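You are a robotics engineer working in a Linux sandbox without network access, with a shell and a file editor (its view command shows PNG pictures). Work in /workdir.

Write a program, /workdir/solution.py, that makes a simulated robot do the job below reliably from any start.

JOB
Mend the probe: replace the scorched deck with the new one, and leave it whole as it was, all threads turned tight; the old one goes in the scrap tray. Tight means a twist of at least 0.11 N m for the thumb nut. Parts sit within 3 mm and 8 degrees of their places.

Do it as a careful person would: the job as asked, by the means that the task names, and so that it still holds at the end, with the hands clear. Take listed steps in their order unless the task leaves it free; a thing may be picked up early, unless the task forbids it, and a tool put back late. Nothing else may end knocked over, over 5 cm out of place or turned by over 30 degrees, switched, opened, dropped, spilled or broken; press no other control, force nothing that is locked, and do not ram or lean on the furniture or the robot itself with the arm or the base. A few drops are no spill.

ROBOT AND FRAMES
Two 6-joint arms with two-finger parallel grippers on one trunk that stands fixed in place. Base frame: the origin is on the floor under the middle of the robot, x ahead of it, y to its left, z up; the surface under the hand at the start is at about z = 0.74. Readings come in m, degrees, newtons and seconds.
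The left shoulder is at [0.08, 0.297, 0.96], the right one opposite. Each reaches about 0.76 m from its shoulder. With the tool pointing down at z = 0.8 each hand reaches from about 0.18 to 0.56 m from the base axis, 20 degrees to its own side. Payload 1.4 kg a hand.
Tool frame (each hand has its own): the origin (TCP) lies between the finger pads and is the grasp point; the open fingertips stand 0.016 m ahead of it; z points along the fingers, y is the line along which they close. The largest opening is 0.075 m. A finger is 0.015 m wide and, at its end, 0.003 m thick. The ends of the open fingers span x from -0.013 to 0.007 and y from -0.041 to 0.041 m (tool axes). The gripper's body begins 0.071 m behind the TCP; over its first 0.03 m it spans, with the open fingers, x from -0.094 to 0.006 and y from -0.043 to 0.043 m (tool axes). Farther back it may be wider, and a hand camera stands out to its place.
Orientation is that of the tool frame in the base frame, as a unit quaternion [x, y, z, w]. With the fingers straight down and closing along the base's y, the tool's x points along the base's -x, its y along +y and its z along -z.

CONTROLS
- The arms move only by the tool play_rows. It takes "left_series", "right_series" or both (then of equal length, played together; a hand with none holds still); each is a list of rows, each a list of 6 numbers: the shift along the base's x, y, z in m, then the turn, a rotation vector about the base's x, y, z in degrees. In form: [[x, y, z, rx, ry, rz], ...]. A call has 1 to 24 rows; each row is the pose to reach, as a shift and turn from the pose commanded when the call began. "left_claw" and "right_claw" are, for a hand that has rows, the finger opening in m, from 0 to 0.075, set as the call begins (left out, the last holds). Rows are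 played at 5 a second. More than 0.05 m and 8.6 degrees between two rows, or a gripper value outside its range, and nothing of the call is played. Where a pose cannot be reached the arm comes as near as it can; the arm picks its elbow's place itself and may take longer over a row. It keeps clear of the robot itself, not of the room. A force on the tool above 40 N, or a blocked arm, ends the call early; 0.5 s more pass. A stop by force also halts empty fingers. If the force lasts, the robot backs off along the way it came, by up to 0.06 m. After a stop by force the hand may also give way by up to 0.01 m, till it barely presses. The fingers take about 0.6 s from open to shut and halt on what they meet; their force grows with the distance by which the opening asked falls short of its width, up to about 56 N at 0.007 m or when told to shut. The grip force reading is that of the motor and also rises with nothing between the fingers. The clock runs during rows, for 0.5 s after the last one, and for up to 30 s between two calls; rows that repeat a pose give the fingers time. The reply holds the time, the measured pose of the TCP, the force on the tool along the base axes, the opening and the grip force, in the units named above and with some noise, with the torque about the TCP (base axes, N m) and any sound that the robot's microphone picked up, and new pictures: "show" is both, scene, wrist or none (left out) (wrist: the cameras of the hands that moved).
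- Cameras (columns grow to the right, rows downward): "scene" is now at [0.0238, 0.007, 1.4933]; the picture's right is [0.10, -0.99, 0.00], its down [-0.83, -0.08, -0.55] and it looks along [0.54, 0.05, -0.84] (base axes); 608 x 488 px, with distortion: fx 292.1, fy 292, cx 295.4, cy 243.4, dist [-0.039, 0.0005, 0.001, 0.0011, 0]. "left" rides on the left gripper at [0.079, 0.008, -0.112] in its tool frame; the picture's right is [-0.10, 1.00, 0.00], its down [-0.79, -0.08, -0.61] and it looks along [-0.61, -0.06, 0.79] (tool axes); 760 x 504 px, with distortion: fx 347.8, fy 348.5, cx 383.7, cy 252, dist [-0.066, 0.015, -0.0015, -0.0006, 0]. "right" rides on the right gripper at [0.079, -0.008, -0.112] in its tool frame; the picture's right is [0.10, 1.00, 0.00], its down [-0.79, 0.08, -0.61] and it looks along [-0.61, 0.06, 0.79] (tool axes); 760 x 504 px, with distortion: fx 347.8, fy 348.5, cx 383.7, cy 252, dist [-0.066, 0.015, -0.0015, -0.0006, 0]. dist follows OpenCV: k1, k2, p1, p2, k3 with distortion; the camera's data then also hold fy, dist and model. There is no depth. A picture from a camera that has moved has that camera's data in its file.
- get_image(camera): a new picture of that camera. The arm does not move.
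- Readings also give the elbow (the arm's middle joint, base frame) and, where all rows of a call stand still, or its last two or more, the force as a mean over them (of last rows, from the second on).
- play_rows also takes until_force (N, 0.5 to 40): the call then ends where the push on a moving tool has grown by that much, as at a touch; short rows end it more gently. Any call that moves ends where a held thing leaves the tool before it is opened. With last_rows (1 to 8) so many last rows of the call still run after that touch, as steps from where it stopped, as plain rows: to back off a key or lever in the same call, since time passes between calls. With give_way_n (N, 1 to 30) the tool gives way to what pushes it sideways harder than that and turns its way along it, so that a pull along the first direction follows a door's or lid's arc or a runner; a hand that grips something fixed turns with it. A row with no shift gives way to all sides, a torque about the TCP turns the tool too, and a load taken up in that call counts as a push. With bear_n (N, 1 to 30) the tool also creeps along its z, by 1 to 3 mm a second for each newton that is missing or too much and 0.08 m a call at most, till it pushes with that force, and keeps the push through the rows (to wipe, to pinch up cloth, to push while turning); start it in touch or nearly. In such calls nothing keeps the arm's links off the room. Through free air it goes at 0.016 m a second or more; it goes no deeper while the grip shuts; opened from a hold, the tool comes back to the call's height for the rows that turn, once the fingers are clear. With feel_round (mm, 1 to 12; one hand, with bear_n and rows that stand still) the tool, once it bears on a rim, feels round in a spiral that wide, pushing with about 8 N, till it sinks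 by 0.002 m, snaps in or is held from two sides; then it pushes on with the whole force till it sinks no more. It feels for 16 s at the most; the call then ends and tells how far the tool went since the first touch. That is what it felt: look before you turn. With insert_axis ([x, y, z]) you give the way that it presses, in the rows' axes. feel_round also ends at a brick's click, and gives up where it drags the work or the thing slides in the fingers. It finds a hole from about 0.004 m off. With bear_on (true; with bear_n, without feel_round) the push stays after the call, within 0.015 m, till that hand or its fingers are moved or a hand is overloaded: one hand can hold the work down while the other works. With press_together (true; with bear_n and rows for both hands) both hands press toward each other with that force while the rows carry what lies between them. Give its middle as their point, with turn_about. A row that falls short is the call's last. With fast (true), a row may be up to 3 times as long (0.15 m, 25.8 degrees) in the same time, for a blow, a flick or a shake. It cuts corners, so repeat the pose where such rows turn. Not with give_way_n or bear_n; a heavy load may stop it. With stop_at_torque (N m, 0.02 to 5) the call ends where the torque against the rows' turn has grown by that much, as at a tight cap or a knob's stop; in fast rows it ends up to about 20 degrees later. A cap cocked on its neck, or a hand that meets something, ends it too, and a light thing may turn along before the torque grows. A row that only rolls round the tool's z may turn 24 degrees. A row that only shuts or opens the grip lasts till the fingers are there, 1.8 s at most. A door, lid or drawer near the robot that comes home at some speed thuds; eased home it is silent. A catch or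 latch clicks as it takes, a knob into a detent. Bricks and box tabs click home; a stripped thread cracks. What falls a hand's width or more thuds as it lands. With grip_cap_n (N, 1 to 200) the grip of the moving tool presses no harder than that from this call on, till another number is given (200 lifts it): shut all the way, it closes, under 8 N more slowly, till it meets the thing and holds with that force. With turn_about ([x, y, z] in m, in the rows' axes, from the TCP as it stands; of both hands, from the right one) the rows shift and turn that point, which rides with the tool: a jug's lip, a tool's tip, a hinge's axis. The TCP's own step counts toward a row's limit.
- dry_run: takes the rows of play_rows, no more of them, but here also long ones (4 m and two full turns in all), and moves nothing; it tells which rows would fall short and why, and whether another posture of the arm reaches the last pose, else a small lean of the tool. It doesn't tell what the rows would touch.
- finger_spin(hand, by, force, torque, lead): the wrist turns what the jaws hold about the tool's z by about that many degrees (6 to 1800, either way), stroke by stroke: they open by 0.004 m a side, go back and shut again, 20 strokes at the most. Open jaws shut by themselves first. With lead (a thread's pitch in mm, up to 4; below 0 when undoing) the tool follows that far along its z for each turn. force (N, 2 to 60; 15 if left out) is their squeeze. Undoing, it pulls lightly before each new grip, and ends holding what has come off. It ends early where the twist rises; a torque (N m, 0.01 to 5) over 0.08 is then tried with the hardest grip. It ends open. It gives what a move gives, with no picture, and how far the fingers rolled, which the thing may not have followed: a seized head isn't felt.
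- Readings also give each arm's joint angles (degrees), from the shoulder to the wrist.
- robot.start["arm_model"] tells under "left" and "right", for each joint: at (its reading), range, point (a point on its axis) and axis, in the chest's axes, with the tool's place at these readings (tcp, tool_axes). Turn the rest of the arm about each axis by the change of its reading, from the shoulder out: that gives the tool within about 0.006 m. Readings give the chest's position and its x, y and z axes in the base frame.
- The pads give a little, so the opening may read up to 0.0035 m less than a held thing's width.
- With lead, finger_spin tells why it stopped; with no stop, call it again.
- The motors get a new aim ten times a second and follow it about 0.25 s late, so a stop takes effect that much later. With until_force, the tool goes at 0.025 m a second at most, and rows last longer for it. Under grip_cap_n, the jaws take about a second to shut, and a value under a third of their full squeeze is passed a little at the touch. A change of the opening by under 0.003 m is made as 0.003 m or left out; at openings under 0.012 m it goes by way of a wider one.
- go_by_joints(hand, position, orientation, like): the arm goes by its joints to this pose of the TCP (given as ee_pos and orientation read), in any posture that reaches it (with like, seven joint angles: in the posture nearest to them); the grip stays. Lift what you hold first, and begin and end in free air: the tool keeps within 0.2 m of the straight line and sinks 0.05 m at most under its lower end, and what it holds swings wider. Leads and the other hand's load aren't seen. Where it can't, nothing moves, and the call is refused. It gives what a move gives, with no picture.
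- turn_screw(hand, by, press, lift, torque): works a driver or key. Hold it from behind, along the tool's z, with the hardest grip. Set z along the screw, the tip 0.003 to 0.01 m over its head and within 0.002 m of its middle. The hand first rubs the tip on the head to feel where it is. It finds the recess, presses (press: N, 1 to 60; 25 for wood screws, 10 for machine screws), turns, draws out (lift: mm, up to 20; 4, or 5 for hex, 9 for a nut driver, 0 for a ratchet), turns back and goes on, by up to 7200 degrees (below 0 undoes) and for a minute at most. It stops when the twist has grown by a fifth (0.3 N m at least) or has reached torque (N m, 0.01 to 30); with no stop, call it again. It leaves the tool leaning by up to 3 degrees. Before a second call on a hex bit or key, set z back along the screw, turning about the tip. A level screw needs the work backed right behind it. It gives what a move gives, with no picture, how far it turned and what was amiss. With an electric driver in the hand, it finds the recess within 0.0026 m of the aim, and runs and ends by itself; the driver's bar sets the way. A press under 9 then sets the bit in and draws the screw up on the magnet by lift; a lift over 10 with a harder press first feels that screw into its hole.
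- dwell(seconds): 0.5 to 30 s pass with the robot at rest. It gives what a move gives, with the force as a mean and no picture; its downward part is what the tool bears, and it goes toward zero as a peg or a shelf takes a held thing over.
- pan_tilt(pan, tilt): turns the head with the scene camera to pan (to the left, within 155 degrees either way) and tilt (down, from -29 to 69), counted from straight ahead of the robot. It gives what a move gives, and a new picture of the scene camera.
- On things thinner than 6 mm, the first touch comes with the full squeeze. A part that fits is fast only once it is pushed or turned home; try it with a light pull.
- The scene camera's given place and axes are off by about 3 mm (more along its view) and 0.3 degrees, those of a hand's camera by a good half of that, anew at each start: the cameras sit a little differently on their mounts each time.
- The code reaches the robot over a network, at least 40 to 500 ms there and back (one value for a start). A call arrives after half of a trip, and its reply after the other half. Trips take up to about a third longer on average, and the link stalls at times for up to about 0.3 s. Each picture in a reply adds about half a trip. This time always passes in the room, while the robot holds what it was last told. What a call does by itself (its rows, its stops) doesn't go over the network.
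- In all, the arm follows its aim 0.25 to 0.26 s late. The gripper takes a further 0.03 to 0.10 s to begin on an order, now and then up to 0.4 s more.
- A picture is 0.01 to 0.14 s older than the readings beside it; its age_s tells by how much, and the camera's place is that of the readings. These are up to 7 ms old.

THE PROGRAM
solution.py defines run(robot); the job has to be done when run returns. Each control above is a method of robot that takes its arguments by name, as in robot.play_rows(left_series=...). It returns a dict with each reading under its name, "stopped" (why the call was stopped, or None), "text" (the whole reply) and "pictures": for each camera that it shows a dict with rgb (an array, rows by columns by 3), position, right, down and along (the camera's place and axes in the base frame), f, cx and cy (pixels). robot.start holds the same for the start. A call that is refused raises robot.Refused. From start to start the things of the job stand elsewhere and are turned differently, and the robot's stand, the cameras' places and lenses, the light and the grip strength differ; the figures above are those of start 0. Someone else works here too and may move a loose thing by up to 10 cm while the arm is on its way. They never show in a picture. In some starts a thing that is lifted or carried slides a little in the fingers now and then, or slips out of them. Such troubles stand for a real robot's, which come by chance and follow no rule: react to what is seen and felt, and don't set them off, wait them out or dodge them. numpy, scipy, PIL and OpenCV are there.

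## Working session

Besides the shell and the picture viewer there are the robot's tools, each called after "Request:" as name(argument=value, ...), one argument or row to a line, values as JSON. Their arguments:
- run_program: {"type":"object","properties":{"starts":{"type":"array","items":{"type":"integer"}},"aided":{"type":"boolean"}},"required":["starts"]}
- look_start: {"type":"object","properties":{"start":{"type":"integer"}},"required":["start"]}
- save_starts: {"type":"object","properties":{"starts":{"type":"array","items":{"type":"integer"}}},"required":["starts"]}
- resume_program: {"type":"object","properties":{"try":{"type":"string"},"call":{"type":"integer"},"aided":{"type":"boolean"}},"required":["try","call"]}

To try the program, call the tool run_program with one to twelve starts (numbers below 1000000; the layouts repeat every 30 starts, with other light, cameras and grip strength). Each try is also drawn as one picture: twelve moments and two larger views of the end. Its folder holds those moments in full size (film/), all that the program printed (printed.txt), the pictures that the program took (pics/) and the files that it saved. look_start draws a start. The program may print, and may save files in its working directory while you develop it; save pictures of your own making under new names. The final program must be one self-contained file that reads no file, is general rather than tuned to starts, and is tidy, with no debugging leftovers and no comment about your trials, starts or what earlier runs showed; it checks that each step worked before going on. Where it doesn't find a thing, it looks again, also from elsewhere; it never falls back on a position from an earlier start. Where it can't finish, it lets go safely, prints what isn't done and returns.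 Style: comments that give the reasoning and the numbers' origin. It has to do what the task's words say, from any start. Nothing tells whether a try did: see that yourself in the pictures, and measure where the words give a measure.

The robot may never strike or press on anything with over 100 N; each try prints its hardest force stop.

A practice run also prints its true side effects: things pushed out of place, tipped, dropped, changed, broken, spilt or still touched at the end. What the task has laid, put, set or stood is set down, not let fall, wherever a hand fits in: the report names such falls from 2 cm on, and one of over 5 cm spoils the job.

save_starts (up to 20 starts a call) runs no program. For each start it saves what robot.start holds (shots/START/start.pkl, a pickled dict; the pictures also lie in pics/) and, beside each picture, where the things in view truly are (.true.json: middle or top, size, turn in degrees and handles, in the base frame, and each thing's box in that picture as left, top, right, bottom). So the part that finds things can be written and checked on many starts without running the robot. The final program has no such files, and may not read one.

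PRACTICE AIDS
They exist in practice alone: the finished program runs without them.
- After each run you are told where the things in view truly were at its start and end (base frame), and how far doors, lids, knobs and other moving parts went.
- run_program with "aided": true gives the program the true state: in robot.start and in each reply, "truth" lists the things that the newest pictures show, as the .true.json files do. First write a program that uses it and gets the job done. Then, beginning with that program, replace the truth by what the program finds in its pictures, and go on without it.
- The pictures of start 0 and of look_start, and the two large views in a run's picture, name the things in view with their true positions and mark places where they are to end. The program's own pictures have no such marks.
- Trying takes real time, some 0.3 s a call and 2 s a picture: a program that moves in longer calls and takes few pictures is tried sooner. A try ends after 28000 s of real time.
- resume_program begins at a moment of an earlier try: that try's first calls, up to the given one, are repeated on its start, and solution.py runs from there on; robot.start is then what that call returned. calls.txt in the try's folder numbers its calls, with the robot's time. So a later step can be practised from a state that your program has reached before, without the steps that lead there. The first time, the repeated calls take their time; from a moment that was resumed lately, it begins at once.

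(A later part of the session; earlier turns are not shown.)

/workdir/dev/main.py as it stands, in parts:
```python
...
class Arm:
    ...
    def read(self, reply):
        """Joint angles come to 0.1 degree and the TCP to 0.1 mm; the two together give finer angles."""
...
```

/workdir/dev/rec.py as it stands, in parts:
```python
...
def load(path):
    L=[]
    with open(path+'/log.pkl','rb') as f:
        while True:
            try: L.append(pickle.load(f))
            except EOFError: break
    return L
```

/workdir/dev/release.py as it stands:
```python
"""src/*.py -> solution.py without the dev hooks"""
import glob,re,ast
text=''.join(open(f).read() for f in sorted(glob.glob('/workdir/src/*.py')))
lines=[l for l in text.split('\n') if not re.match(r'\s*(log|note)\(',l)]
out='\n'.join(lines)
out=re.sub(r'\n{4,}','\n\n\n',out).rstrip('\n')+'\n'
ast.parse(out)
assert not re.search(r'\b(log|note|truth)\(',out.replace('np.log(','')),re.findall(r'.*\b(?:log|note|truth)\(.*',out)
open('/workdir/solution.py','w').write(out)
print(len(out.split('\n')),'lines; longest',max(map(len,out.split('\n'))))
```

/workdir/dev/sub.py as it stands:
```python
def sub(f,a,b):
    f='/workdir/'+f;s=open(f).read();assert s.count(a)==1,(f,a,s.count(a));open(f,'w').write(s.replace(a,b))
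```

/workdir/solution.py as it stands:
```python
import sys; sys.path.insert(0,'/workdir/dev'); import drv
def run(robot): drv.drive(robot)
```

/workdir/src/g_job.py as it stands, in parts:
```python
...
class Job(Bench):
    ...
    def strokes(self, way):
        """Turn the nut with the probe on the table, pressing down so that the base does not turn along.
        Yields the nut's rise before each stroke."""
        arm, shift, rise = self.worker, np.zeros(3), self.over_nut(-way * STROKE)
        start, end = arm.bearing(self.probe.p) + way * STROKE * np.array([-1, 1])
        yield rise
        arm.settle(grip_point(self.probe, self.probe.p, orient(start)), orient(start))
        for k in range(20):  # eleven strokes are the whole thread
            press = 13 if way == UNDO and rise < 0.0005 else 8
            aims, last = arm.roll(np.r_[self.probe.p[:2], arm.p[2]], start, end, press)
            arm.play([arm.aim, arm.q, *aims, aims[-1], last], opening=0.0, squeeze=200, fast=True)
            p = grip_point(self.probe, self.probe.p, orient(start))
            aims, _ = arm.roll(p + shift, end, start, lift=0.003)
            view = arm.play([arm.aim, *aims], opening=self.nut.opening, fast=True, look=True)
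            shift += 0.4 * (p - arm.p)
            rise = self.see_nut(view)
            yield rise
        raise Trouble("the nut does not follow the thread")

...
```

```bash
cd /workdir && sed -n 290,560p src/g_job.py
```

```text
        log("OFF", part.name)
        arm, heading = self.worker, self.worker.bearing(self.probe.p)
        level, self.caught = KEY_TOP if part is self.caught else part.seat, None
        part.p, R = at(self.probe.p, level), orient(heading, part.pitch)
        p = grip_point(part, part.p, R)

        def look(view):
            if part is self.old:  # soot hides its edges and its marks, so go by the base and the other decks
                self.locate(arm, view, self.probe, 0.015)
                part.p, part.R = at(self.probe.p, level), turned(self.decks[0].home)
            else:
                self.locate(arm, view, part, 0.015, level)

        look(self.travel(arm, np.r_[p[:2], max(p[2] + 0.035, TABLE + 0.15)], R, opening=part.opening, look=True))
        # Under these two lies something at least as wide, which the fingertips must not catch.
        self.close_on(arm, part, R, look, 0.002 * (part in (self.lid, self.old)))
        if part is self.lid and arm.p[2] < grip_point(part, part.p, R)[2]:
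            self.release(arm)
            self.stack.append(part)
            raise Trouble("the fingers may have caught the shell too")
        if part is not self.nut and part.home is None:
            part.home = yaw_of(part.R)
        try:
            heights = np.linspace(level + 0.008, ROD_TOP + 0.008, int((ROD_TOP - level) / 0.035) + 2)
            for height in heights:
                self.slide(height, heading, 0.008, look=True)
        except Trouble:
            if part is self.nut and arm.opening > part.width - 0.005:  # it is still on the thread
                self.slide(part.seat - 0.002, heading)
                self.release(arm)
                self.stack.append(part)
            raise

    def onto_probe(self, part):
        """The goal of a part that is to go on: held as it came off, and so turned that the wrist has room."""
        def goal(arm, pitch, twist):
            swing = 0 if part.home is None else abs(wrap(part.home - twist - arm.bearing(self.probe.p)))
            return swing / 45 if arm is self.worker and abs(pitch - part.pitch) < 5 and swing < 75 else np.inf
        return goal

    def put_on(self, part):
        arm = self.fetch(part, self.onto_probe(part))
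        log("ON", part.name)
        heading = arm.bearing(self.probe.p) if part.home is None else part.home - arm.held_as()[1]
        # The clear shell's height is seen only to 3 mm, so it hovers higher. The top deck is level with the key rod.
        mouth, hover = (KEY_TOP, 0.006) if part is self.shell else (ROD_TOP, 0.003)
        view = self.travel(arm, *arm.holding(at(self.probe.p, ROD_TOP + 0.02), heading), look=True)
        self.see_held(arm, view)
        self.see_probe(view)
        for _ in range(6):
            for _ in range(3):
                arm.settle(*arm.holding(at(self.probe.p, mouth + hover), heading), 0.0008)
                view = arm.hold(look=True)
                self.see_held(arm, view)
                self.see_probe(view)
                log("   off", (part.p - at(self.probe.p, mouth)) * 1e3)
                if apart(part.p, self.probe.p) < 0.001:
                    break
            if self.slide(mouth - 0.007, heading) < 0.003:
                break
            self.slide(mouth + 0.01, heading, look=True)
        else:
            raise Trouble(f"the {part.name} does not go over the rod")
        if part.keyed:
            heading = part.home - arm.held_as()[1]
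            for turn in (0, 4, -4, 8, -8, 12, -12):  # the key hole has 2 degrees of play each way
                self.slide(KEY_TOP + 0.003, heading + turn, 0.008)
                if self.slide(KEY_TOP - 0.007, heading + turn) < 0.003:
                    heading += turn
                    break
            else:
                self.slide(ROD_TOP + 0.01, heading, 0.008, look=True)
                self.park(arm, self.onto_probe(part))  # on the table its key hole is looked for anew
                raise Trouble(f"the {part.name} does not take the key rod")
        height = arm.carried()[0][2] - TABLE
        for level in np.linspace(height, part.seat - 0.003, int(abs(height - part.seat) / 0.015) + 2)[1:]:
            for _ in range(3):
                if self.slide(level, heading, 0.006) < 0.006:
                    break
                self.wiggle(heading)
            else:
                raise Trouble(f"the {part.name} sticks")
        self.release(arm)
        self.stack.append(part)
        if part.keyed:
            self.key_at(yaw_of(part.R))
        view = arm.go(np.r_[arm.p[:2], max(TABLE + 0.15, arm.p[2] + 0.03)], look=True)
        if self.locate(arm, view, part, 0.012, part.seat) > 0.004:
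            raise Trouble(f"the {part.name} is not down on its seat")

    def key_at(self, yaw):
        for deck in (self.new, *self.decks):
            deck.home = yaw

    def remove(self, part):
        if part in self.stack:
            if part is self.nut:
                self.unscrew()
            self.take_off(part)
        if part is not self.old and self.worker.held is part:
            self.park(self.worker, self.onto_probe(part))
            if part.keyed:  # on the probe the rod may have hidden its key hole; on the table it is in plain sight
                part.home = self.worker.bearing(self.probe.p) + yaw_of(part.R) - heading_of(self.worker.R)
        if part is self.decks[0]:  # all decks sit on one key rod: take the middle one of the three yaws
            self.key_at(min((deck.home for deck in self.decks),
                            key=lambda yaw: sum(abs(wrap(deck.home - yaw)) for deck in self.decks)))

    def refit(self, part):
        if part in self.stack:  # it fell down the rod or was let go too high: take it up again
            self.take_off(part)
        self.put_on(part)

    # ----- The two decks

    def bring_near(self):
        """Stand the new deck where it can be taken for the probe, while there is still room to move."""
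        goal = self.onto_probe(self.new)
        grip = self.new in self.on_table and self.best_grip(self.new, self.new.p, 0, goal)
        if not grip or grip[0] > 1.5:
            self.park(self.fetch(self.new, anyhow), goal)

    def tray_drop(self, arm, pitch):
        """The cheapest (cost, place in the tray's frame, swing) to stand the old deck in the tray."""
        def surcharge(offset, swing):
            p = at(self.tray.p + self.tray.R @ offset, self.tray.floor)
            return hindrance(arm, self.old, p, swing, pitch, self.others(self.old), self.old.width + 0.01)

        return cheapest([(norm(offset) / 0.04 + abs(swing) / 90, offset, swing) for swing in SWINGS[:5]
                         for offset in MM * lattice([-26, -13, 0, 13, 26], [-11, 0, 11], [0])], surcharge) or [np.inf]

    def tray_drops(self):
        pitches = self.old.pitch, *PITCHES
        return {(arm, pitch): self.tray_drop(arm, pitch)[0] for arm in self.arms for pitch in pitches}

    def scrap(self):
        old, tray, drops = self.old, self.tray, self.tray_drops()
        if old in self.on_table and tray.contains(old):
            return

        def goal(arm, pitch, twist):
            return drops[arm, min((old.pitch, *PITCHES), key=lambda planned: abs(planned - pitch))]

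        arm = self.fetch(old, goal)
        for look in (True, False):
            _, *drop = self.tray_drop(arm, arm.held_as()[0])
            if not drop:
                raise Trouble("the scrap tray is out of reach")
            p = at(tray.p + tray.R @ drop[0], tray.floor)
            heading = arm.bearing(p) + drop[1]
            log("SCRAP", arm.side, drop, p * 1e3)
            if look:
                view = self.travel(arm, *arm.holding(p + 0.06 * UP, heading), look=True)
            else:
                view = arm.go(*arm.holding(p + 0.035 * UP, heading), look=True)
            self.see_held(arm, view)
            self.locate(arm, view, tray)
        self.set_down(arm, at(tray.p + tray.R @ drop[0], tray.floor), heading, opening=old.width + 0.01)
        if not tray.contains(old):
            raise Trouble("the scorched deck is not in the tray")

    # ----- All in order

    def fell_on_rod(self, arm, part):
        """Whether a part that has left the fingers over the probe is on it, on its seat or caught higher up."""
        if part is self.probe or apart(part.p, self.probe.p) > 0.01:
            return False
        if part.p[2] < TABLE + ROD_TOP - 0.004 and part.seat > KEY_TOP or part.p[2] < TABLE + KEY_TOP - 0.004:
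            return True
        view = arm.go(np.r_[arm.p[:2], max(arm.p[2] + 0.01, TABLE + 0.165)], look=True)
        levels = np.array([part.seat, max(part.seat, KEY_TOP)])
        fit = max((find_thing(view, part, 0.008, level, arm.doubt(part.p), lambda p: True) for level in levels),
                  key=lambda fit: fit.good)
        note(view, fit, "dropped " + part.name, part.p)
        if fit.good < 0.5 or apart(fit.p, self.probe.p) > 0.008:
            return False
        self.caught = part if np.abs(fit.p[2] - TABLE - levels).argmin() else None
        return True

    def recover(self, trouble):
        """Take stock after a step has failed: what has left the fingers, and where and how things lie now."""
        lost = [trouble.thing] if isinstance(trouble, Lost) else []
        reply = self.robot.dwell(seconds=1)
        for arm in self.arms:
            arm.read(reply)
        if self.hands_together:
            self.part_hands()
        for arm in self.arms:
            part, arm.watched = arm.held, None
            if part is not None and arm.opening < part.width - 0.005:
                self.release(arm)
                if self.fell_on_rod(arm, part):
                    self.stack.append(part)
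                else:
                    part.p, part.R, part.fallen = at(part.p), turned(yaw_of(part.R)), part is not self.probe
                    self.on_table.append(part)
                    lost.append(part)
            if arm.held is self.probe:
                p = arm.carried()[0]
                self.lower_probe(arm, self.spot if p[2] > TABLE + 0.03 else at(p))
            arm.rise(self.travel_height(arm))
        for thing in lost:
            self.search(self.probe if thing in self.stack else thing)
        for part in [*self.on_table, *(arm.held for arm in self.arms if arm.held is not None)]:
            if part is self.old and self.tray.contains(part):  # there it may lie as it likes
                part.fallen = False
            if part.fallen:
                self.stand_up(part)

    def attempt(self, step, *arguments):
        """Each step starts from the state that it finds, so it can simply be tried again."""
        trouble = None
        for _ in range(6):
            try:
                if trouble is not None:
                    self.recover(trouble)
                return step(*arguments)
            except (Trouble, self.robot.Refused) as error:
                trouble = error
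                print(f"Trouble: {trouble}")
                log("TROUBLE", trouble)
        raise Trouble(str(trouble))

    def steps(self):
        upper = [*self.decks, self.shell, self.lid, self.nut]
        yield "find the probe, the new deck and the tray", self.find_things
        yield "choose a place to work", self.choose_spot
        yield "bring the probe near", self.move_probe, self.spot
        yield "measure the arm's errors", self.calibrate
        yield "look over the table", self.survey, []
        yield "lay the new deck ready", self.bring_near
        for part in [*upper[::-1], self.old]:
            yield f"take off the {part.name}", self.remove, part
        yield "put the scorched deck in the tray", self.scrap
        for part in [self.new, *upper]:
            yield f"put on the {part.name}", self.refit, part
        yield "screw the nut down", self.screw_down
        yield "tighten the nut", self.tighten
        yield "put the probe back", self.move_probe, self.origin

    def finish(self):
        """Put down whatever is still held, and take the hands away."""
        with suppress(Trouble, self.robot.Refused):
            self.recover(None)
        for arm in self.arms * 3:
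            with suppress(Trouble, self.robot.Refused):
                if arm.held is self.probe:
                    self.lower_probe(arm, self.spot)
                elif arm.held is not None:
                    self.lay_down(arm)
                self.rest(arm)


def run(robot):
    job = Job(robot)
    for task, *step in job.steps():
        log("STEP", task)
        try:
            job.attempt(*step)
        except Trouble as trouble:
            print(f"Not done: could not {task} ({trouble}), nor what comes after it.")
            break
    else:
        print("Done: the new deck is in, the nut is tight and the scorched deck is in the tray.")
    job.finish()
```

```bash
cd /workdir && grep -n -B28 -A14 "blocked" runs/036_start29/printed.txt | cut -c1-220 | head -90; echo ------; grep -n -B14 -A14 "out of the right" runs/036_start16/printed.txt | cut -c1-220 | head -60
```

```text
1-Trouble: the left arm was stopped: stopped in row 9 (left hand): the held thing left the tool; the commanded pose is now the measured one
2:Trouble: the right arm was stopped: stopped in row 1 (right hand): the arm was blocked (hand on something outside); the commanded pose is now the measured one
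3-Done t 842.2 wall 1482
------
1:Trouble: [ 0.46 -0.07  0.88] is out of the right arm's reach
2-Trouble: the compass deck is not where it was
3-Done t 788.2 wall 1258
```

```bash
cd /workdir && ls runs | sed 's/.*start//' | sort -n | uniq | tr '\n' ' '; echo; sed -n 355,375p runs/036_start29/calls.txt | cut -c1-260
```

```text
0 1 2 3 4 5 6 7 8 9 10 11 12 13 14 15 16 17 18 19 20 21 22 23 24 25 26 27 28 29 
355 672.3 s play_rows
356 673.3 s play_rows
357 675.3 s play_rows
358 678.1 s play_rows
359 680.3 s play_rows
360 685.7 s play_rows
361 687.3 s play_rows
362 690.0 s play_rows
363 691.7 s play_rows
364 693.1 s play_rows
365 695.2 s play_rows
366 696.5 s play_rows
367 698.1 s dwell
368 699.0 s play_rows
369 700.4 s play_rows
370 702.1 s play_rows
371 702.9 s play_rows
372 703.8 s go_by_joints
373 708.9 s play_rows
374 710.7 s play_rows
375 712.8 s play_rows
```

```bash
cd /workdir && ls runs/036_start29/ | head -20; cat dev/drv.py | head -120
```

```text
calls.pkl
calls.txt
film
film.png
log.txt
pics
printed.txt
solution.py
st
v
"""dev driver: logs to files, dumps states for resuming"""
import sys,pickle,time,os,gzip,glob,traceback,numpy as np,cv2
sys.path.insert(0,'/workdir/dev')
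import main as M
from main import *
np.set_printoptions(precision=2,suppress=True,linewidth=200)
class S: job=None;base=0;calls=0;t=0;T={};n=0;w0=time.time();fresh=set()
NAMES={'probe':'probe base','shell':'probe shell','lid':'probe lid','nut':'thumb nut'}
def log(*a):
    with open('log.txt','a') as f: print('[%d %.0f]'%(S.calls,S.t),*a,file=f)
def truth(*names):
    return [(t['centre'][2],t['yaw']) for n,t in S.T.items() if any(k in n for k in names) and n in S.fresh]
def draw(v,f,size=320,pad=14,tag=''):
    e=f.edges
    if e.count<12: return np.zeros((size,size,3),np.uint8)
    uv=e.uv;c=(uv.min(0)+uv.max(0))/2;h=(uv.max(0)-uv.min(0)).max()/2+pad;z=size/2/h
    A=np.array([[z,0,size/2-z*c[0]],[0,z,size/2-z*c[1]]]);im=cv2.warpAffine(np.clip((v.img/255)**.7*255,0,255).astype(np.uint8),A,(size,size),flags=cv2.INTER_CUBIC)
    for p,m in zip(uv,getattr(e,'met',np.zeros(len(uv)))): cv2.circle(im,tuple(np.round(A@np.r_[p,1]).astype(int).tolist()),1,(0,255,255) if m else (255,0,255),-1)
    cv2.putText(im,'%s %.2f'%(tag,f.good),(3,14),0,.45,(255,255,0),1);return im
def note(view,fit,tag,guess):
    S.n+=1;os.makedirs('v',exist_ok=True)
    name=tag.split(' ',1)[-1] if ' ' in tag else 'probe';t=S.T.get(NAMES.get(name,name));tr=''
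    if fit is not None and t is not None and t['name'] in S.fresh and tag!='nut':
        foot=np.r_[t['centre'][:2],t['foot_top_z'][0]];tr='| true err %s'%((fit.p-foot)*1e3).round(0)+' yaw %.0f tilt %s'%(wrap(yaw_of(fit.R)-t['yaw']),t['tilt'])
    if fit is None: log('    #%d'%S.n,tag,'NONE')
    else:
        log('    #%d'%S.n,tag,(fit.p*1e3).round(1),'d',None if guess is None else ((fit.p-guess)*1e3).round(1),'tilt %.1f yaw %.0f good %.2f share %.2f'%(tilt_of(fit.R),yaw_of(fit.R),fit.good,fit.edges.share),tr)
        cv2.imwrite('v/%03d.jpg'%S.n,draw(view,fit,tag='%d %s'%(S.n,tag))[...,::-1])
    d=dict(view.__dict__);d['img']=(S.calls,view.img[::40,::40].astype(np.uint8));d['blocked']=view.blocked>0
    d['meta']=dict(good=fit and fit.good,stack=[p.name for p in S.job.stack] if S.job else None,true=t if tr else None)
    pickle.dump((d,tag,guess,fit and (fit.p,fit.R)),gzip.open('v/%03d.pkl'%S.n,'wb',1))
def load_view(path):
    d,tag,guess,pose=pickle.load(gzip.open(path));v=View.__new__(View);v.__dict__.update(d)
    if isinstance(v.img,tuple):
        c,small=v.img;ims=(cv2.imread(p)[...,::-1] for p in sorted(glob.glob(os.path.dirname(path)+'/../pics/*.png'),key=lambda p:abs(int(os.path.basename(p).split('_')[0])-c-1)))
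        v.img=next(im for im in ims if im[::40,::40].shape==small.shape and (im[::40,::40]==small).all())
    v.img=v.img.astype(np.float32);v.blocked=v.blocked.astype(np.float32);return v,tag,guess,pose
M.log,M.note,M.truth=log,note,truth
class Robot:
    def __init__(s,robot): s._r=robot;s.start=robot.start;s.Refused=robot.Refused;s._see(robot.start)
    def _see(s,r):
        S.t=r.get('time_s',S.t)
        if r.get('pictures'): S.fresh=set()
        for t in r.get('truth',[]) if r.get('pictures') else []:
            if 'centre' in t: S.T[t['name']]=t;S.fresh.add(t['name'])
    def __getattr__(s,n):
        f=getattr(s._r,n)
        def g(**kw):
            S.calls+=1
            try: r=f(**kw)
            except s.Refused as e: log('REFUSED',n,e);raise
            s._see(r)
            ex=[l[:200] for l in r.get('text','').split('\n') if l and not l.startswith(('left','right','chest','head','time_s')) and 'picture' not in l.lower()]
            if ex and n=='play_rows' or r.get('stopped'): log('   !!',ex,r.get('stopped'))
            with open('calls.pkl','ab') as fo: pickle.dump((S.calls,n,kw,{k:v for k,v in r.items() if k not in('pictures','text')}),fo)
            return r
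        return g
def dump(job,k):
    rb=job.robot;job.robot=None;keep=[a.reply for a in job.arms]
    for a in job.arms: a.robot=a.reply=None
    os.makedirs('st',exist_ok=True);pickle.dump((job,S.calls,S.n),open('st/%d.pkl'%k,'wb'));job.robot=rb
    for a,r in zip(job.arms,keep): a.robot,a.reply=rb,r
def drive(robot,resume=None,stop=None):
    robot=Robot(robot);first=0
    if resume:
        first=resume[1];job,S.calls,S.n=pickle.load(open('/workdir/runs/%s/st/%d.pkl'%resume,'rb'));job.robot=robot
        for a in job.arms: a.robot=robot;a.read(robot.start)
    else: job=Job(robot)
    S.job=job
    try:
        for k,(task,*step) in enumerate(job.steps()):
            if k<first: continue
            if stop is not None and k>=stop: print('stopped at',k,task);return job
            dump(job,k);log('STEP',k,task,'wall %.0f'%(time.time()-S.w0))
            try: job.attempt(*step)
            except Trouble as e: print('Not done',k,task,e);break
        else: print('Done t',S.t,'wall %.0f'%(time.time()-S.w0))
        job.finish()
    except Exception: log(traceback.format_exc());print(traceback.format_exc()[-600:])
    return job
```

```bash
cd /workdir && grep -n -B22 -A22 "was blocked" runs/036_start29/log.txt | cut -c1-230 | head -60; echo ------; head -32 runs/036_start16/log.txt | cut -c1-220
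```

```text
425-[351 667]     #252 lid [346.6 319.2 739.8] d [-0.3  0.2 -0.2] tilt 0.6 yaw -0 good 0.85 share 0.89 | true err [-0. -1. -0.] yaw 21 tilt 0
426-[351 667]     #253 nut [347.1 319.3 741.1] d [0.6 0.1 1.3] tilt 0.6 yaw 0 good 0.94 share 1.00 
427-[351 667]    RISE 1.30
428-[351 667] STEP 22 tighten the nut wall 872
429-[353 670]     #254 lid [346.  319.1 739.2] d [-0.5 -0.1 -0.8] tilt 0.4 yaw -0 good 0.87 share 0.98 | true err [-1. -1. -1.] yaw 21 tilt 0
430-[353 670]     #255 nut [346.5 319.2 740.7] d [0.5 0.1 1.4] tilt 0.4 yaw 0 good 0.88 share 1.00 
431-[353 670]    RISE 1.43
432-[354 671]     #256 lid [346.5 318.2 739.4] d [ 0.4 -1.  -0.6] tilt 0.5 yaw -0 good 0.87 share 0.94 | true err [-1. -2. -1.] yaw 21 tilt 0
433-[354 671]     #257 nut [347.1 318.3 740.9] d [0.6 0.1 1.5] tilt 0.5 yaw 0 good 0.98 share 1.00 
434-[354 671]    RISE 1.46
435-[356 673]     #258 lid [346.5 317.8 739.8] d [-0.  -0.4 -0.2] tilt 0.5 yaw -0 good 0.85 share 0.88 | true err [-1. -2. -0.] yaw 21 tilt 0
436-[356 673]     #259 nut [347.  317.9 741.1] d [0.6 0.1 1.3] tilt 0.5 yaw 0 good 0.96 share 1.00 
437-[356 673]    RISE 1.30
438-[357 675]    shut probe [ 1.2  -0.59 -0.24] 0.0226
439-[357 675]     #260 held probe [346.3 317.8 740. ] d [ 0.1  0.1 -0.1] tilt 0.7 yaw -0 good 0.86 share 0.90 | true err [-1. -2.  0.] yaw 21 tilt 0
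440-[358 678]     #261 held probe [345.6 317.2 840.2] d [ 0.   0.2 -0. ] tilt 0.7 yaw -0 good 0.95 share 0.90 | true err [-0. -2.  0.] yaw 21 tilt 0
441-[359 680]     #262 held probe [349.  209.4 839.5] d [-0. -0.  0.] tilt 0.3 yaw -21 good 0.95 share 0.90 | true err [-2. -4.  0.] yaw 21 tilt 1
442-[361 687]     #263 base [336.7 222.3 866.2] d [-12.3  12.8  26.7] tilt 4.3 yaw -21 good 0.81 share 0.90 | true err [-14.   9.  27.] yaw 21 tilt 1
443-[362 690]     #264 base [337.5 222.  864.7] d [ 0.8 -0.2 -1.5] tilt 4.6 yaw -21 good 0.78 share 0.89 | true err [-13.   9.  26.] yaw 21 tilt 1
444-[363 692]     #265 base [337.7 221.  863.2] d [ 0.2 -1.1 -1.5] tilt 4.0 yaw -21 good 0.67 share 0.66 | true err [-13.   9.  24.] yaw 21 tilt 1
445-[364 693]     #266 base [338.3 219.6 862.8] d [ 0.5 -1.4 -0.4] tilt 2.3 yaw -21 good 0.63 share 0.52 | true err [-13.   8.  24.] yaw 21 tilt 1
446-[365 695]    helper shut 0.0567
447:[366 696]    !! ['stops so far: 1', 'stopped in row 1 (right hand): the arm was blocked (hand on something outside); the commanded pose is now the measured one'] stopped in row 1 (right hand): the arm was blocked (hand on some
448:[366 696] TROUBLE the right arm was stopped: stopped in row 1 (right hand): the arm was blocked (hand on something outside); the commanded pose is now the measured one
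449-[368 699]    !! ['stops so far: 1'] None
450-[369 700]    !! ['stops so far: 1'] None
451-[370 702]    !! ['stops so far: 1'] None
452-[371 703]    !! ['stops so far: 1'] None
453-[373 709]    !! ['stops so far: 1'] None
454-[374 711]    !! ['stops so far: 1'] None
455-[375 713]    !! ['stops so far: 1'] None
456-[375 713]     #267 held probe [344.7 321.3 750.5] d [-0.  -1.5 -0.1] tilt 0.9 yaw -0 good 0.88 share 0.90 | true err [-1. -2.  1.] yaw 22 tilt 1
457-[376 714]    !! ['stops so far: 1'] None
458-[376 714]    down [1.2  1.6  0.08] [-0.2  2.1  5.8]
459-[377 715]    !! ['stops so far: 1'] None
460-[378 717]    !! ['stops so far: 1'] None
461-[378 717]     #268 locate probe [343.9 322.4 739.8] d [-1.9  1.6 -0.3] tilt 0.5 yaw -0 good 0.85 share 0.99 | true err [-1. -1. -0.] yaw 21 tilt 0
462-[380 719]    !! ['stops so far: 1'] None
463-[380 719]     #269 lid [344.8 322.5 739.7] d [ 0.9  0.1 -0.1] tilt 0.5 yaw -0 good 0.84 share 0.98 | true err [-0. -1. -0.] yaw 21 tilt 0
464-[380 719]     #270 nut [345.3 322.6 741.4] d [0.5 0.1 1.7] tilt 0.5 yaw 0 good 0.98 share 1.00 
465-[380 719]    RISE 1.73
466-[381 720]    !! ['stops so far: 1'] None
467-[381 720]     #271 lid [345.1 321.7 739.5] d [ 0.4 -0.8 -0.5] tilt 0.5 yaw -0 good 0.85 share 0.94 | true err [ 0. -1. -0.] yaw 21 tilt 0
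468-[381 720]     #272 nut [345.6 321.8 741.2] d [0.5 0.1 1.7] tilt 0.5 yaw -0 good 1.00 share 1.00 
469-[381 720]    RISE 1.70
470-[382 722]    !! ['stops so far: 1'] None
------
[0 0] STEP 0 find the probe, the new deck and the tray wall 0
[5 9] survey probe [(array([454.86, -71.41]), np.float64(0.89)), (array([ 393.52, -286.37]), np.float64(0.36)), (array([ 368.37, -266.06]), np.float64(0.28)), (array([ 431.71, -244.05]), np.float64(0.27))]
[5 9] survey scrap tray [(array([ 452.41, -293.42]), np.float64(0.75))]
[5 9] survey new deck [(array([ 276.34, -263.14]), np.float64(0.82))]
[5 9] STEP 1 choose a place to work wall 7
[5 9] SPOT right [ 290. -115.  740.] cost 0.9
[5 9] STEP 2 bring the probe near wall 8
[5 9] PICK probe right 0 0 [454.86 -71.41 740.  ] cost 0.6
[6 14]     #1 locate probe [454.2 -70.9 738.4] d [-0.7  0.5 -1.6] tilt 1.6 yaw 0 good 0.89 share 0.94 | true err [-6.  0. -2.] yaw 155 tilt 0
[7 16]     #2 locate probe [463.3 -71.7 740.6] d [1.  0.6 0.5] tilt 0.4 yaw 0 good 0.92 share 0.89 | true err [ 3. -1.  1.] yaw 155 tilt 0
[8 18] TROUBLE [ 0.46 -0.07  0.88] is out of the right arm's reach
[10 20] PICK probe right 0 15 [464.19 -73.07 740.27] cost 0.8
[11 22]     #3 locate probe [465.7 -70.3 741.2] d [1.5 2.8 0.9] tilt 0.8 yaw 0 good 0.93 share 1.00 | true err [6. 1. 1.] yaw 155 tilt 0
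[12 24]     #4 locate probe [465.4 -72.5 739.7] d [-0.1  0.3 -1. ] tilt 0.2 yaw -0 good 0.92 share 1.00 | true err [ 5. -1. -0.] yaw 155 tilt 0
[14 26]     #5 locate probe [465.  -72.4 740.5] d [-0.4  0.6  0.7] tilt 0.2 yaw -0 good 0.89 share 0.91 | true err [ 5. -1.  0.] yaw 155 tilt 0
[20 35]     #6 locate probe [463.9 -71.4 740.1] d [-0.9  1.2 -0.3] tilt 0.0 yaw -0 good 0.89 share 0.92 | true err [ 4. -0.  0.] yaw 155 tilt 0
[23 40]     #7 locate probe [463.9 -70.7 740.4] d [0.1 0.6 0.3] tilt 0.1 yaw -0 good 0.91 share 0.91 | true err [4. 0. 0.] yaw 155 tilt 0
[24 42]    shut probe [-0.1   0.45  0.96] 0.0227
[24 42]     #8 held probe [463.8 -70.9 740.4] d [0.  0.1 0. ] tilt 0.1 yaw -0 good 0.90 share 0.92 | true err [4. 0. 0.] yaw 156 tilt 0
[24 42] CARRY [ 290. -115.  740.] 29.142097518168192 [0.   0.   0.02]
[25 43]     #9 held probe [458.4 -74.1 751.9] d [-0. -0. -0.] tilt 1.0 yaw -0 good 0.90 share 0.92 | true err [ 3. -1.  2.] yaw 156 tilt 1
[26 46]     #10 held probe [ 289.3 -114.9  757.5] d [0. 0. 0.] tilt 0.3 yaw -0 good 0.91 share 0.92 | true err [4. 0. 1.] yaw 155 tilt 0
[27 48]    down [-0.48  0.19  0.53] [ 0.  -1.3  6.2]
[29 51]     #11 locate probe [ 290.1 -115.9  741. ] d [ 1.  -1.6  0.4] tilt 0.3 yaw 0 good 0.92 share 1.00 | true err [ 5. -1.  1.] yaw 156 tilt 0
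[29 51] STEP 3 measure the arm's errors wall 64
[30 55]     #12 locate probe [ 287.4 -116.3  740.5] d [-2.1  0.4  0.2] tilt 0.2 yaw 0 good 0.92 share 0.98 | true err [ 2. -1.  1.] yaw 156 tilt 0
[31 59]     #13 locate probe [ 287.7 -118.1  739.9] d [ 0.9 -0.5 -0.1] tilt 0.1 yaw -0 good 0.84 share 0.98 | true err [ 3. -3. -0.] yaw 156 tilt 0
[32 62]     #14 locate probe [ 288.  -118.5  739.3] d [ 0.2 -0.4 -0.6] tilt 0.3 yaw 0 good 0.90 share 0.99 | true err [ 3. -4. -1.] yaw 156 tilt 0
[33 65]     #15 locate probe [ 287.2 -119.2  738.8] d [-0.8 -0.6 -0.6] tilt 0.4 yaw 0 good 0.87 share 1.00 | true err [ 2. -4. -1.] yaw 156 tilt 0
[33 65] CALIBRATED [ 0.33 -0.42  0.31 -0.65  1.65 -1.93 -0.04 -0.12 -0.41]
[33 65] STEP 4 look over the table wall 76
[36 71] STEP 5 lay the new deck ready wall 81
```

```bash
cd /workdir && python3 - <<'E'
import pickle,numpy as np
np.set_printoptions(precision=4,suppress=True,linewidth=200)
f=open('runs/036_start29/calls.pkl','rb')
try:
  while 1:
    n,name,kw,r=pickle.load(f)
    if 363<=n<=369 or 393<=n<=400:
        print(n,name,{k:(np.round(v[-1],4).tolist(),len(v)) if 'series' in k else v for k,v in kw.items()})
        for s in('right',):
            print('    ',s,r[s+'_ee_pos'],r[s+'_force'],r[s+'_ft_torque'],r[s+'_opening'],r[s+'_joint angles'],'| L',r['left_ee_pos'],r['left_force'])
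except EOFError: pass
E
python3 - <<'E'
import pickle,numpy as np
s=pickle.load(open('/workdir/shots/0/start.pkl','rb'))
print(s['arm_model']['right']['range'])
E
```

```text
363 play_rows {'right_series': ([0.0137, 0.0209, -0.0045, 0.1758, -0.1946, 0.1887], 4), 'show': 'wrist'}
     right [0.3265, 0.1999, 0.8765] [-2.0, -3.2, 1.4] [0.03, -0.07, 0.0] 0.0749 [62.2, 41.7, 0.0, 119.3, -65.1, 91.5, 1.8] | L [0.3508, 0.2108, 0.971] [-1.0, 0.3, -3.6]
364 play_rows {'right_series': ([0.0076, 0.0119, -0.003, -0.5006, 0.3075, 0.0418], 3), 'show': 'wrist'}
     right [0.3342, 0.2121, 0.8743] [-0.2, -1.5, 1.1] [0.02, -0.05, 0.0] 0.0749 [62.1, 43.6, 0.0, 115.1, -62.3, 91.4, 1.8] | L [0.3509, 0.2108, 0.971] [0.0, 0.6, -3.1]
365 play_rows {'right_series': ([0.0002, -0.0014, 0.0055, 0.545, -0.6054, 0.0778], 6), 'right_claw': 0.0, 'grip_cap_n': 40}
     right [0.3342, 0.2121, 0.874] [-0.3, 0.1, 0.6] [0.03, 0.07, 0.01] 0.0567 [62.1, 43.6, 0.0, 115.1, -62.3, 91.4, 1.8] | L [0.3508, 0.2108, 0.9711] [-2.0, 0.9, -4.5]
366 play_rows {'right_series': ([0.0055, 0.0103, 0.0452, 7.0922, -3.7656, -0.0357], 1)}
     right [0.3347, 0.2107, 0.8721] [0.6, -0.4, 0.1] [0.09, -0.01, 0.0] 0.0567 [62.0, 43.6, 0.0, 115.1, -61.7, 91.4, 1.7] | L [0.3514, 0.2116, 0.9685] [0.3, 0.9, -2.3]
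367 dwell {'seconds': 1}
     right [0.3346, 0.2108, 0.8722] [0.4, 0.3, -0.5] [0.02, 0.0, -0.02] 0.0567 [62.0, 43.6, 0.0, 115.1, -61.8, 91.4, 1.7] | L [0.3511, 0.2115, 0.9686] [0.4, 0.5, -2.7]
368 play_rows {'left_series': ([0.003, 0.0006, 0.0034, -0.1697, -1.0083, 0.3126], 1)}
     right [0.3346, 0.2108, 0.8722] [-0.2, -0.4, 0.4] [-0.04, 0.07, 0.0] 0.0567 [62.0, 43.6, 0.0, 115.1, -61.8, 91.4, 1.7] | L [0.3514, 0.2123, 0.9685] [-0.5, -0.9, -2.6]
369 play_rows {'right_series': ([0.0048, -0.0011, 0.0039, 0.6838, -0.4314, -0.9463], 4), 'right_claw': 0.075}
     right [0.3379, 0.2102, 0.8749] [0.1, 0.2, -0.4] [-0.06, 0.05, 0.0] 0.0746 [61.8, 43.6, 0.0, 115.1, -62.4, 91.9, 1.7] | L [0.3515, 0.2122, 0.9685] [-0.1, -0.6, -3.3]
393 play_rows {'right_series': ([-0.002, -0.0005, 0.006, 0.7637, -0.6283, -0.0219], 6), 'right_claw': 0.0, 'grip_cap_n': 40}
     right [0.3363, 0.2114, 0.8745] [-0.4, -0.2, 0.3] [0.02, -0.02, 0.01] 0.0567 [61.9, 43.8, 0.0, 115.1, -62.8, 91.4, 1.7] | L [0.3515, 0.21, 0.9704] [-1.0, 1.6, -3.5]
394 play_rows {'right_series': ([0.0058, 0.0104, 0.0461, 7.1507, -3.8241, -0.1864], 1)}
     right [0.3372, 0.2118, 0.8771] [1.1, 0.5, -3.1] [-0.04, -0.03, 0.02] 0.0567 [61.9, 43.6, 0.0, 115.1, -62.9, 91.5, 1.5] | L [0.3515, 0.21, 0.9705] [-1.4, 0.6, -2.1]
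395 play_rows {'left_series': ([-0.0013, 0.0043, -0.0096, 1.4255, 0.7888, -23.8876], 5)}
     right [0.3369, 0.2122, 0.8776] [-0.9, -0.3, -2.5] [-0.02, -0.21, 0.0] 0.0567 [61.9, 43.6, 0.0, 115.1, -63.2, 91.5, 1.2] | L [0.3503, 0.2112, 0.971] [-1.1, 0.6, 0.3]
396 play_rows {'left_series': ([0.0001, 0.0001, 0.0, -0.2744, 0.3649, -24.1066], 5)}
     right [0.3368, 0.212, 0.8768] [-0.3, 0.0, -2.6] [0.0, -0.05, 0.0] 0.0567 [61.9, 43.6, 0.0, 115.1, -63.0, 91.5, 1.2] | L [0.3503, 0.2112, 0.9702] [-2.4, 0.7, -0.1]
397 play_rows {'left_series': ([0.0006, 0.0004, 0.0001, -0.267, 0.352, -23.9959], 5)}
     right [0.3363, 0.2119, 0.8767] [-0.8, -0.1, -3.9] [-0.08, -0.05, 0.01] 0.0567 [61.9, 43.6, 0.0, 115.1, -62.9, 91.4, 1.3] | L [0.3513, 0.2115, 0.9699] [-0.9, 1.3, -0.7]
398 play_rows {'left_series': ([0.0008, 0.0, 0.0002, -0.2563, 0.344, -23.9958], 5)}
     right [0.3362, 0.2119, 0.8765] [-0.6, -0.9, -3.1] [-0.07, -0.11, 0.03] 0.0567 [62.0, 43.7, 0.0, 115.0, -62.9, 91.4, 1.3] | L [0.3517, 0.2115, 0.9699] [-0.7, 0.8, 0.3]
399 play_rows {'left_series': ([0.0008, -0.0003, 0.0017, -0.3443, -0.4643, -23.9977], 5)}
     right [0.3363, 0.2119, 0.8766] [-1.3, -0.5, -3.5] [-0.08, -0.04, -0.01] 0.0567 [61.9, 43.7, 0.0, 115.0, -62.9, 91.4, 1.3] | L [0.3529, 0.2109, 0.9703] [-0.3, 0.6, -0.9]
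400 play_rows {'left_series': ([0.0008, -0.0007, 0.0017, -0.0901, -0.5528, -23.9983], 5)}
     right [0.3365, 0.2118, 0.8766] [-1.3, -0.9, -2.8] [0.06, -0.1, -0.02] 0.0567 [61.9, 43.7, 0.0, 115.0, -62.9, 91.4, 1.3] | L [0.3539, 0.21, 0.9704] [2.1, -0.5, 0.7]
[[-148.0, 173.0], [-88.0, 118.0], [0.0, 0.0], [2.0, 175.0], [-88.0, 88.0], [2.0, 178.0], [-118.0, 118.0]]
```

```bash
cd /workdir && python3 - <<'E'
import pickle,numpy as np,glob
np.set_printoptions(precision=1,suppress=True,linewidth=200)
for d in sorted(glob.glob('runs/03[3-6]*'))+sorted(glob.glob('runs/029*')):
    L=[]
    try:
        f=open(d+'/calls.pkl','rb')
        while 1: L.append(pickle.load(f))
    except (EOFError,FileNotFoundError): pass
    for i,(n,name,kw,r) in enumerate(L):
        if kw.get('grip_cap_n')==40 and i+1<len(L):
            s='right' if 'right_series' in kw else 'left';o='left' if s=='right' else 'right'
            k2,r2=L[i+1][2:]
            if s+'_series' not in k2: continue
            a=np.array(kw[s+'_series'][-1][:3])+k2[s+'_series'][-1][:3]
            z0=r[s+'_ee_pos'][2]
            # helper heights and forces while the worker is open
            op=[(round((x[3][s+'_ee_pos'][2]-z0)*1e3,1),x[3][s+'_force'][2]) for x in L[i+1:i+60] if x[3][o+'_opening']>0.035 and x[3][s+'_opening']<0.06][:3]
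            print(d[5:],s,'aim',a*1e3,'moved %.1f'%((r2[s+'_ee_pos'][2]-z0)*1e3),'stop' if r2['stopped'] else '','worker Fz',r[o+'_force'][2],'open:',op)
E
```

```text
036_start16 left aim [  3.8 -13.   50.7] moved 1.2  worker Fz -4.8 open: [(2.4, -3.1), (2.3, -3.4)]
036_start17 right aim [ 3.5 10.5 53.5] moved 2.9  worker Fz -4.8 open: [(1.5, -3.9), (1.5, -4.3), (1.3, -2.6)]
036_start22 right aim [ 4.9 11.3 52.7] moved 2.0  worker Fz -3.9 open: [(1.6, -3.0), (1.7, -3.4), (1.6, -3.8)]
036_start23 right aim [ 4.9 13.  51.4] moved 2.3  worker Fz -3.7 open: [(1.2, -4.4), (1.2, -3.4), (1.3, -3.6)]
036_start26 right aim [ 7.6  9.1 51.8] moved 2.4  worker Fz -2.7 open: [(1.4, -4.5), (1.5, -3.4), (1.0, -3.6)]
036_start27 right aim [ 4.9 10.5 49.7] moved 2.5  worker Fz -4.1 open: [(2.1, -2.9), (2.2, -3.5), (2.2, -3.2)]
036_start28 right aim [ 5.7  9.6 51.7] moved 1.8  worker Fz -3.9 open: [(0.5, -3.7), (0.6, -3.3), (0.7, -3.2)]
036_start29 right aim [ 5.7  8.9 50.8] moved -1.9 stop worker Fz -4.5 open: [(2.7, -3.5), (2.7, -2.8), (2.8, -3.0)]
036_start29 right aim [ 3.8  9.9 52.2] moved 2.6  worker Fz -3.5 open: [(2.2, -3.5), (2.2, -2.8), (2.3, -3.0)]
029_start11 right aim [ 7.9 10.7 52.3] moved 1.9  worker Fz -5.5 open: [(0.8, -3.7), (0.8, -4.5), (0.8, -3.5)]
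029_start12 right aim [ 7.7 11.1 52.7] moved 1.7  worker Fz -4.5 open: [(2.0, -3.7), (2.2, -2.6), (2.3, -3.5)]
029_start14 right aim [ 4.9  8.5 52.2] moved 2.2  worker Fz -4.6 open: [(0.7, -3.2), (0.7, -3.8), (0.9, -3.0)]
029_start15 right aim [ 6.1 12.8 50.9] moved 2.1  worker Fz -4.7 open: [(1.2, -4.2), (1.3, -4.1), (1.3, -4.0)]
029_start18 right aim [ 7.9 10.6 52.9] moved 1.9  worker Fz -5.1 open: [(1.1, -3.8), (1.2, -4.2), (1.0, -3.9)]
029_start20 right aim [ 4.3 10.8 53.1] moved 2.2  worker Fz -3.8 open: [(1.8, -3.2), (1.8, -3.4), (1.8, -1.8)]
029_start21 right aim [ 6.9  8.9 53.9] moved 2.8  worker Fz -3.2 open: [(1.9, -3.5), (1.8, -3.6), (1.9, -4.4)]
```

```bash
cd /workdir && python3 dev/release.py && awk 'length>120' solution.py | wc -l && python3 -m pyflakes solution.py 2>&1 | head; grep -n -i -E "trial|start [0-9]|run [0-9]|debug|todo|truth|open\(|pickle|workdir" solution.py; python3 - <<'E'
import ast,re
src=open('/workdir/solution.py').read();t=ast.parse(src)
names=[n.name for n in ast.walk(t) if isinstance(n,(ast.FunctionDef,ast.ClassDef))]
print('unused defs',[n for n in names if len(re.findall(r'\b'+n+r'\b',src))<2 and not n.startswith('__')])
for f in ast.walk(t):
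    if isinstance(f,ast.FunctionDef):
        st={n.id for n in ast.walk(f) if isinstance(n,ast.Name) and isinstance(n.ctx,ast.Store)}
        ld={n.id for n in ast.walk(f) if isinstance(n,ast.Name) and isinstance(n.ctx,ast.Load)}
        u=st-ld-{'_'}
        if u: print(f.name,u)
top=[x.id for n in t.body if isinstance(n,ast.Assign) for tg in n.targets for x in ast.walk(tg) if isinstance(x,ast.Name)]
print('unused consts',[n for n in top if len(re.findall(r'\b'+n+r'\b',src))<2])
E
```

```text
1896 lines; longest 118
0
python3.13: No module named pyflakes
unused defs ['run']
strokes {'k'}
unused consts []
```

```bash
cd /workdir && PYTHONPATH=dev python3 - <<'E'
from sub import sub
sub('src/g_job.py',"for k in range(20):  # eleven","for _ in range(20):  # eleven")
E
python3 dev/release.py && python3 -c "import ast;ast.parse(open('solution.py').read())" && cp solution.py dev/release_037.py && grep -n -B3 -A3 "^$" solution.py | awk 'prev=="" && $0==""{c++} {prev=$0} END{print c+0}'; sed -n 1020,1035p solution.py
```

```text
1896 lines; longest 118
0


def hindrance(arm, part, p, swing, pitch, others, opening=None):
    """The cost of having the hand on a part at p, for a stretched arm and for things that stand close or in the
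    camera's way; infinite if the arm can't get there or would come within 8 mm of something on its way down."""
    R = orient(arm.bearing(p) + swing, pitch)
    tcp = grip_point(part, p, R)
    q = arm.reach(tcp + 0.006 * unit(np.r_[tcp[:2] - arm.shoulder, 0]), R)  # 6 mm to spare
    if q is None or any(np.abs(q - barred).max() < rad(12) for barred in arm.barred):
        return np.inf
    way = np.array(arm.above(tcp, R, TABLE + 0.17 + part.fallen * (0.01 + part.face / 2)))
    if arm.reach(way[-1], R) is None:
        return np.inf
    points = way[:, None] + hand_points(R, opening or part.opening)
    if (points[..., 0] < np.where(points[..., 2] < 0.87, 0.18, 0.145)).any():  # the robot's own body
        return np.inf
```

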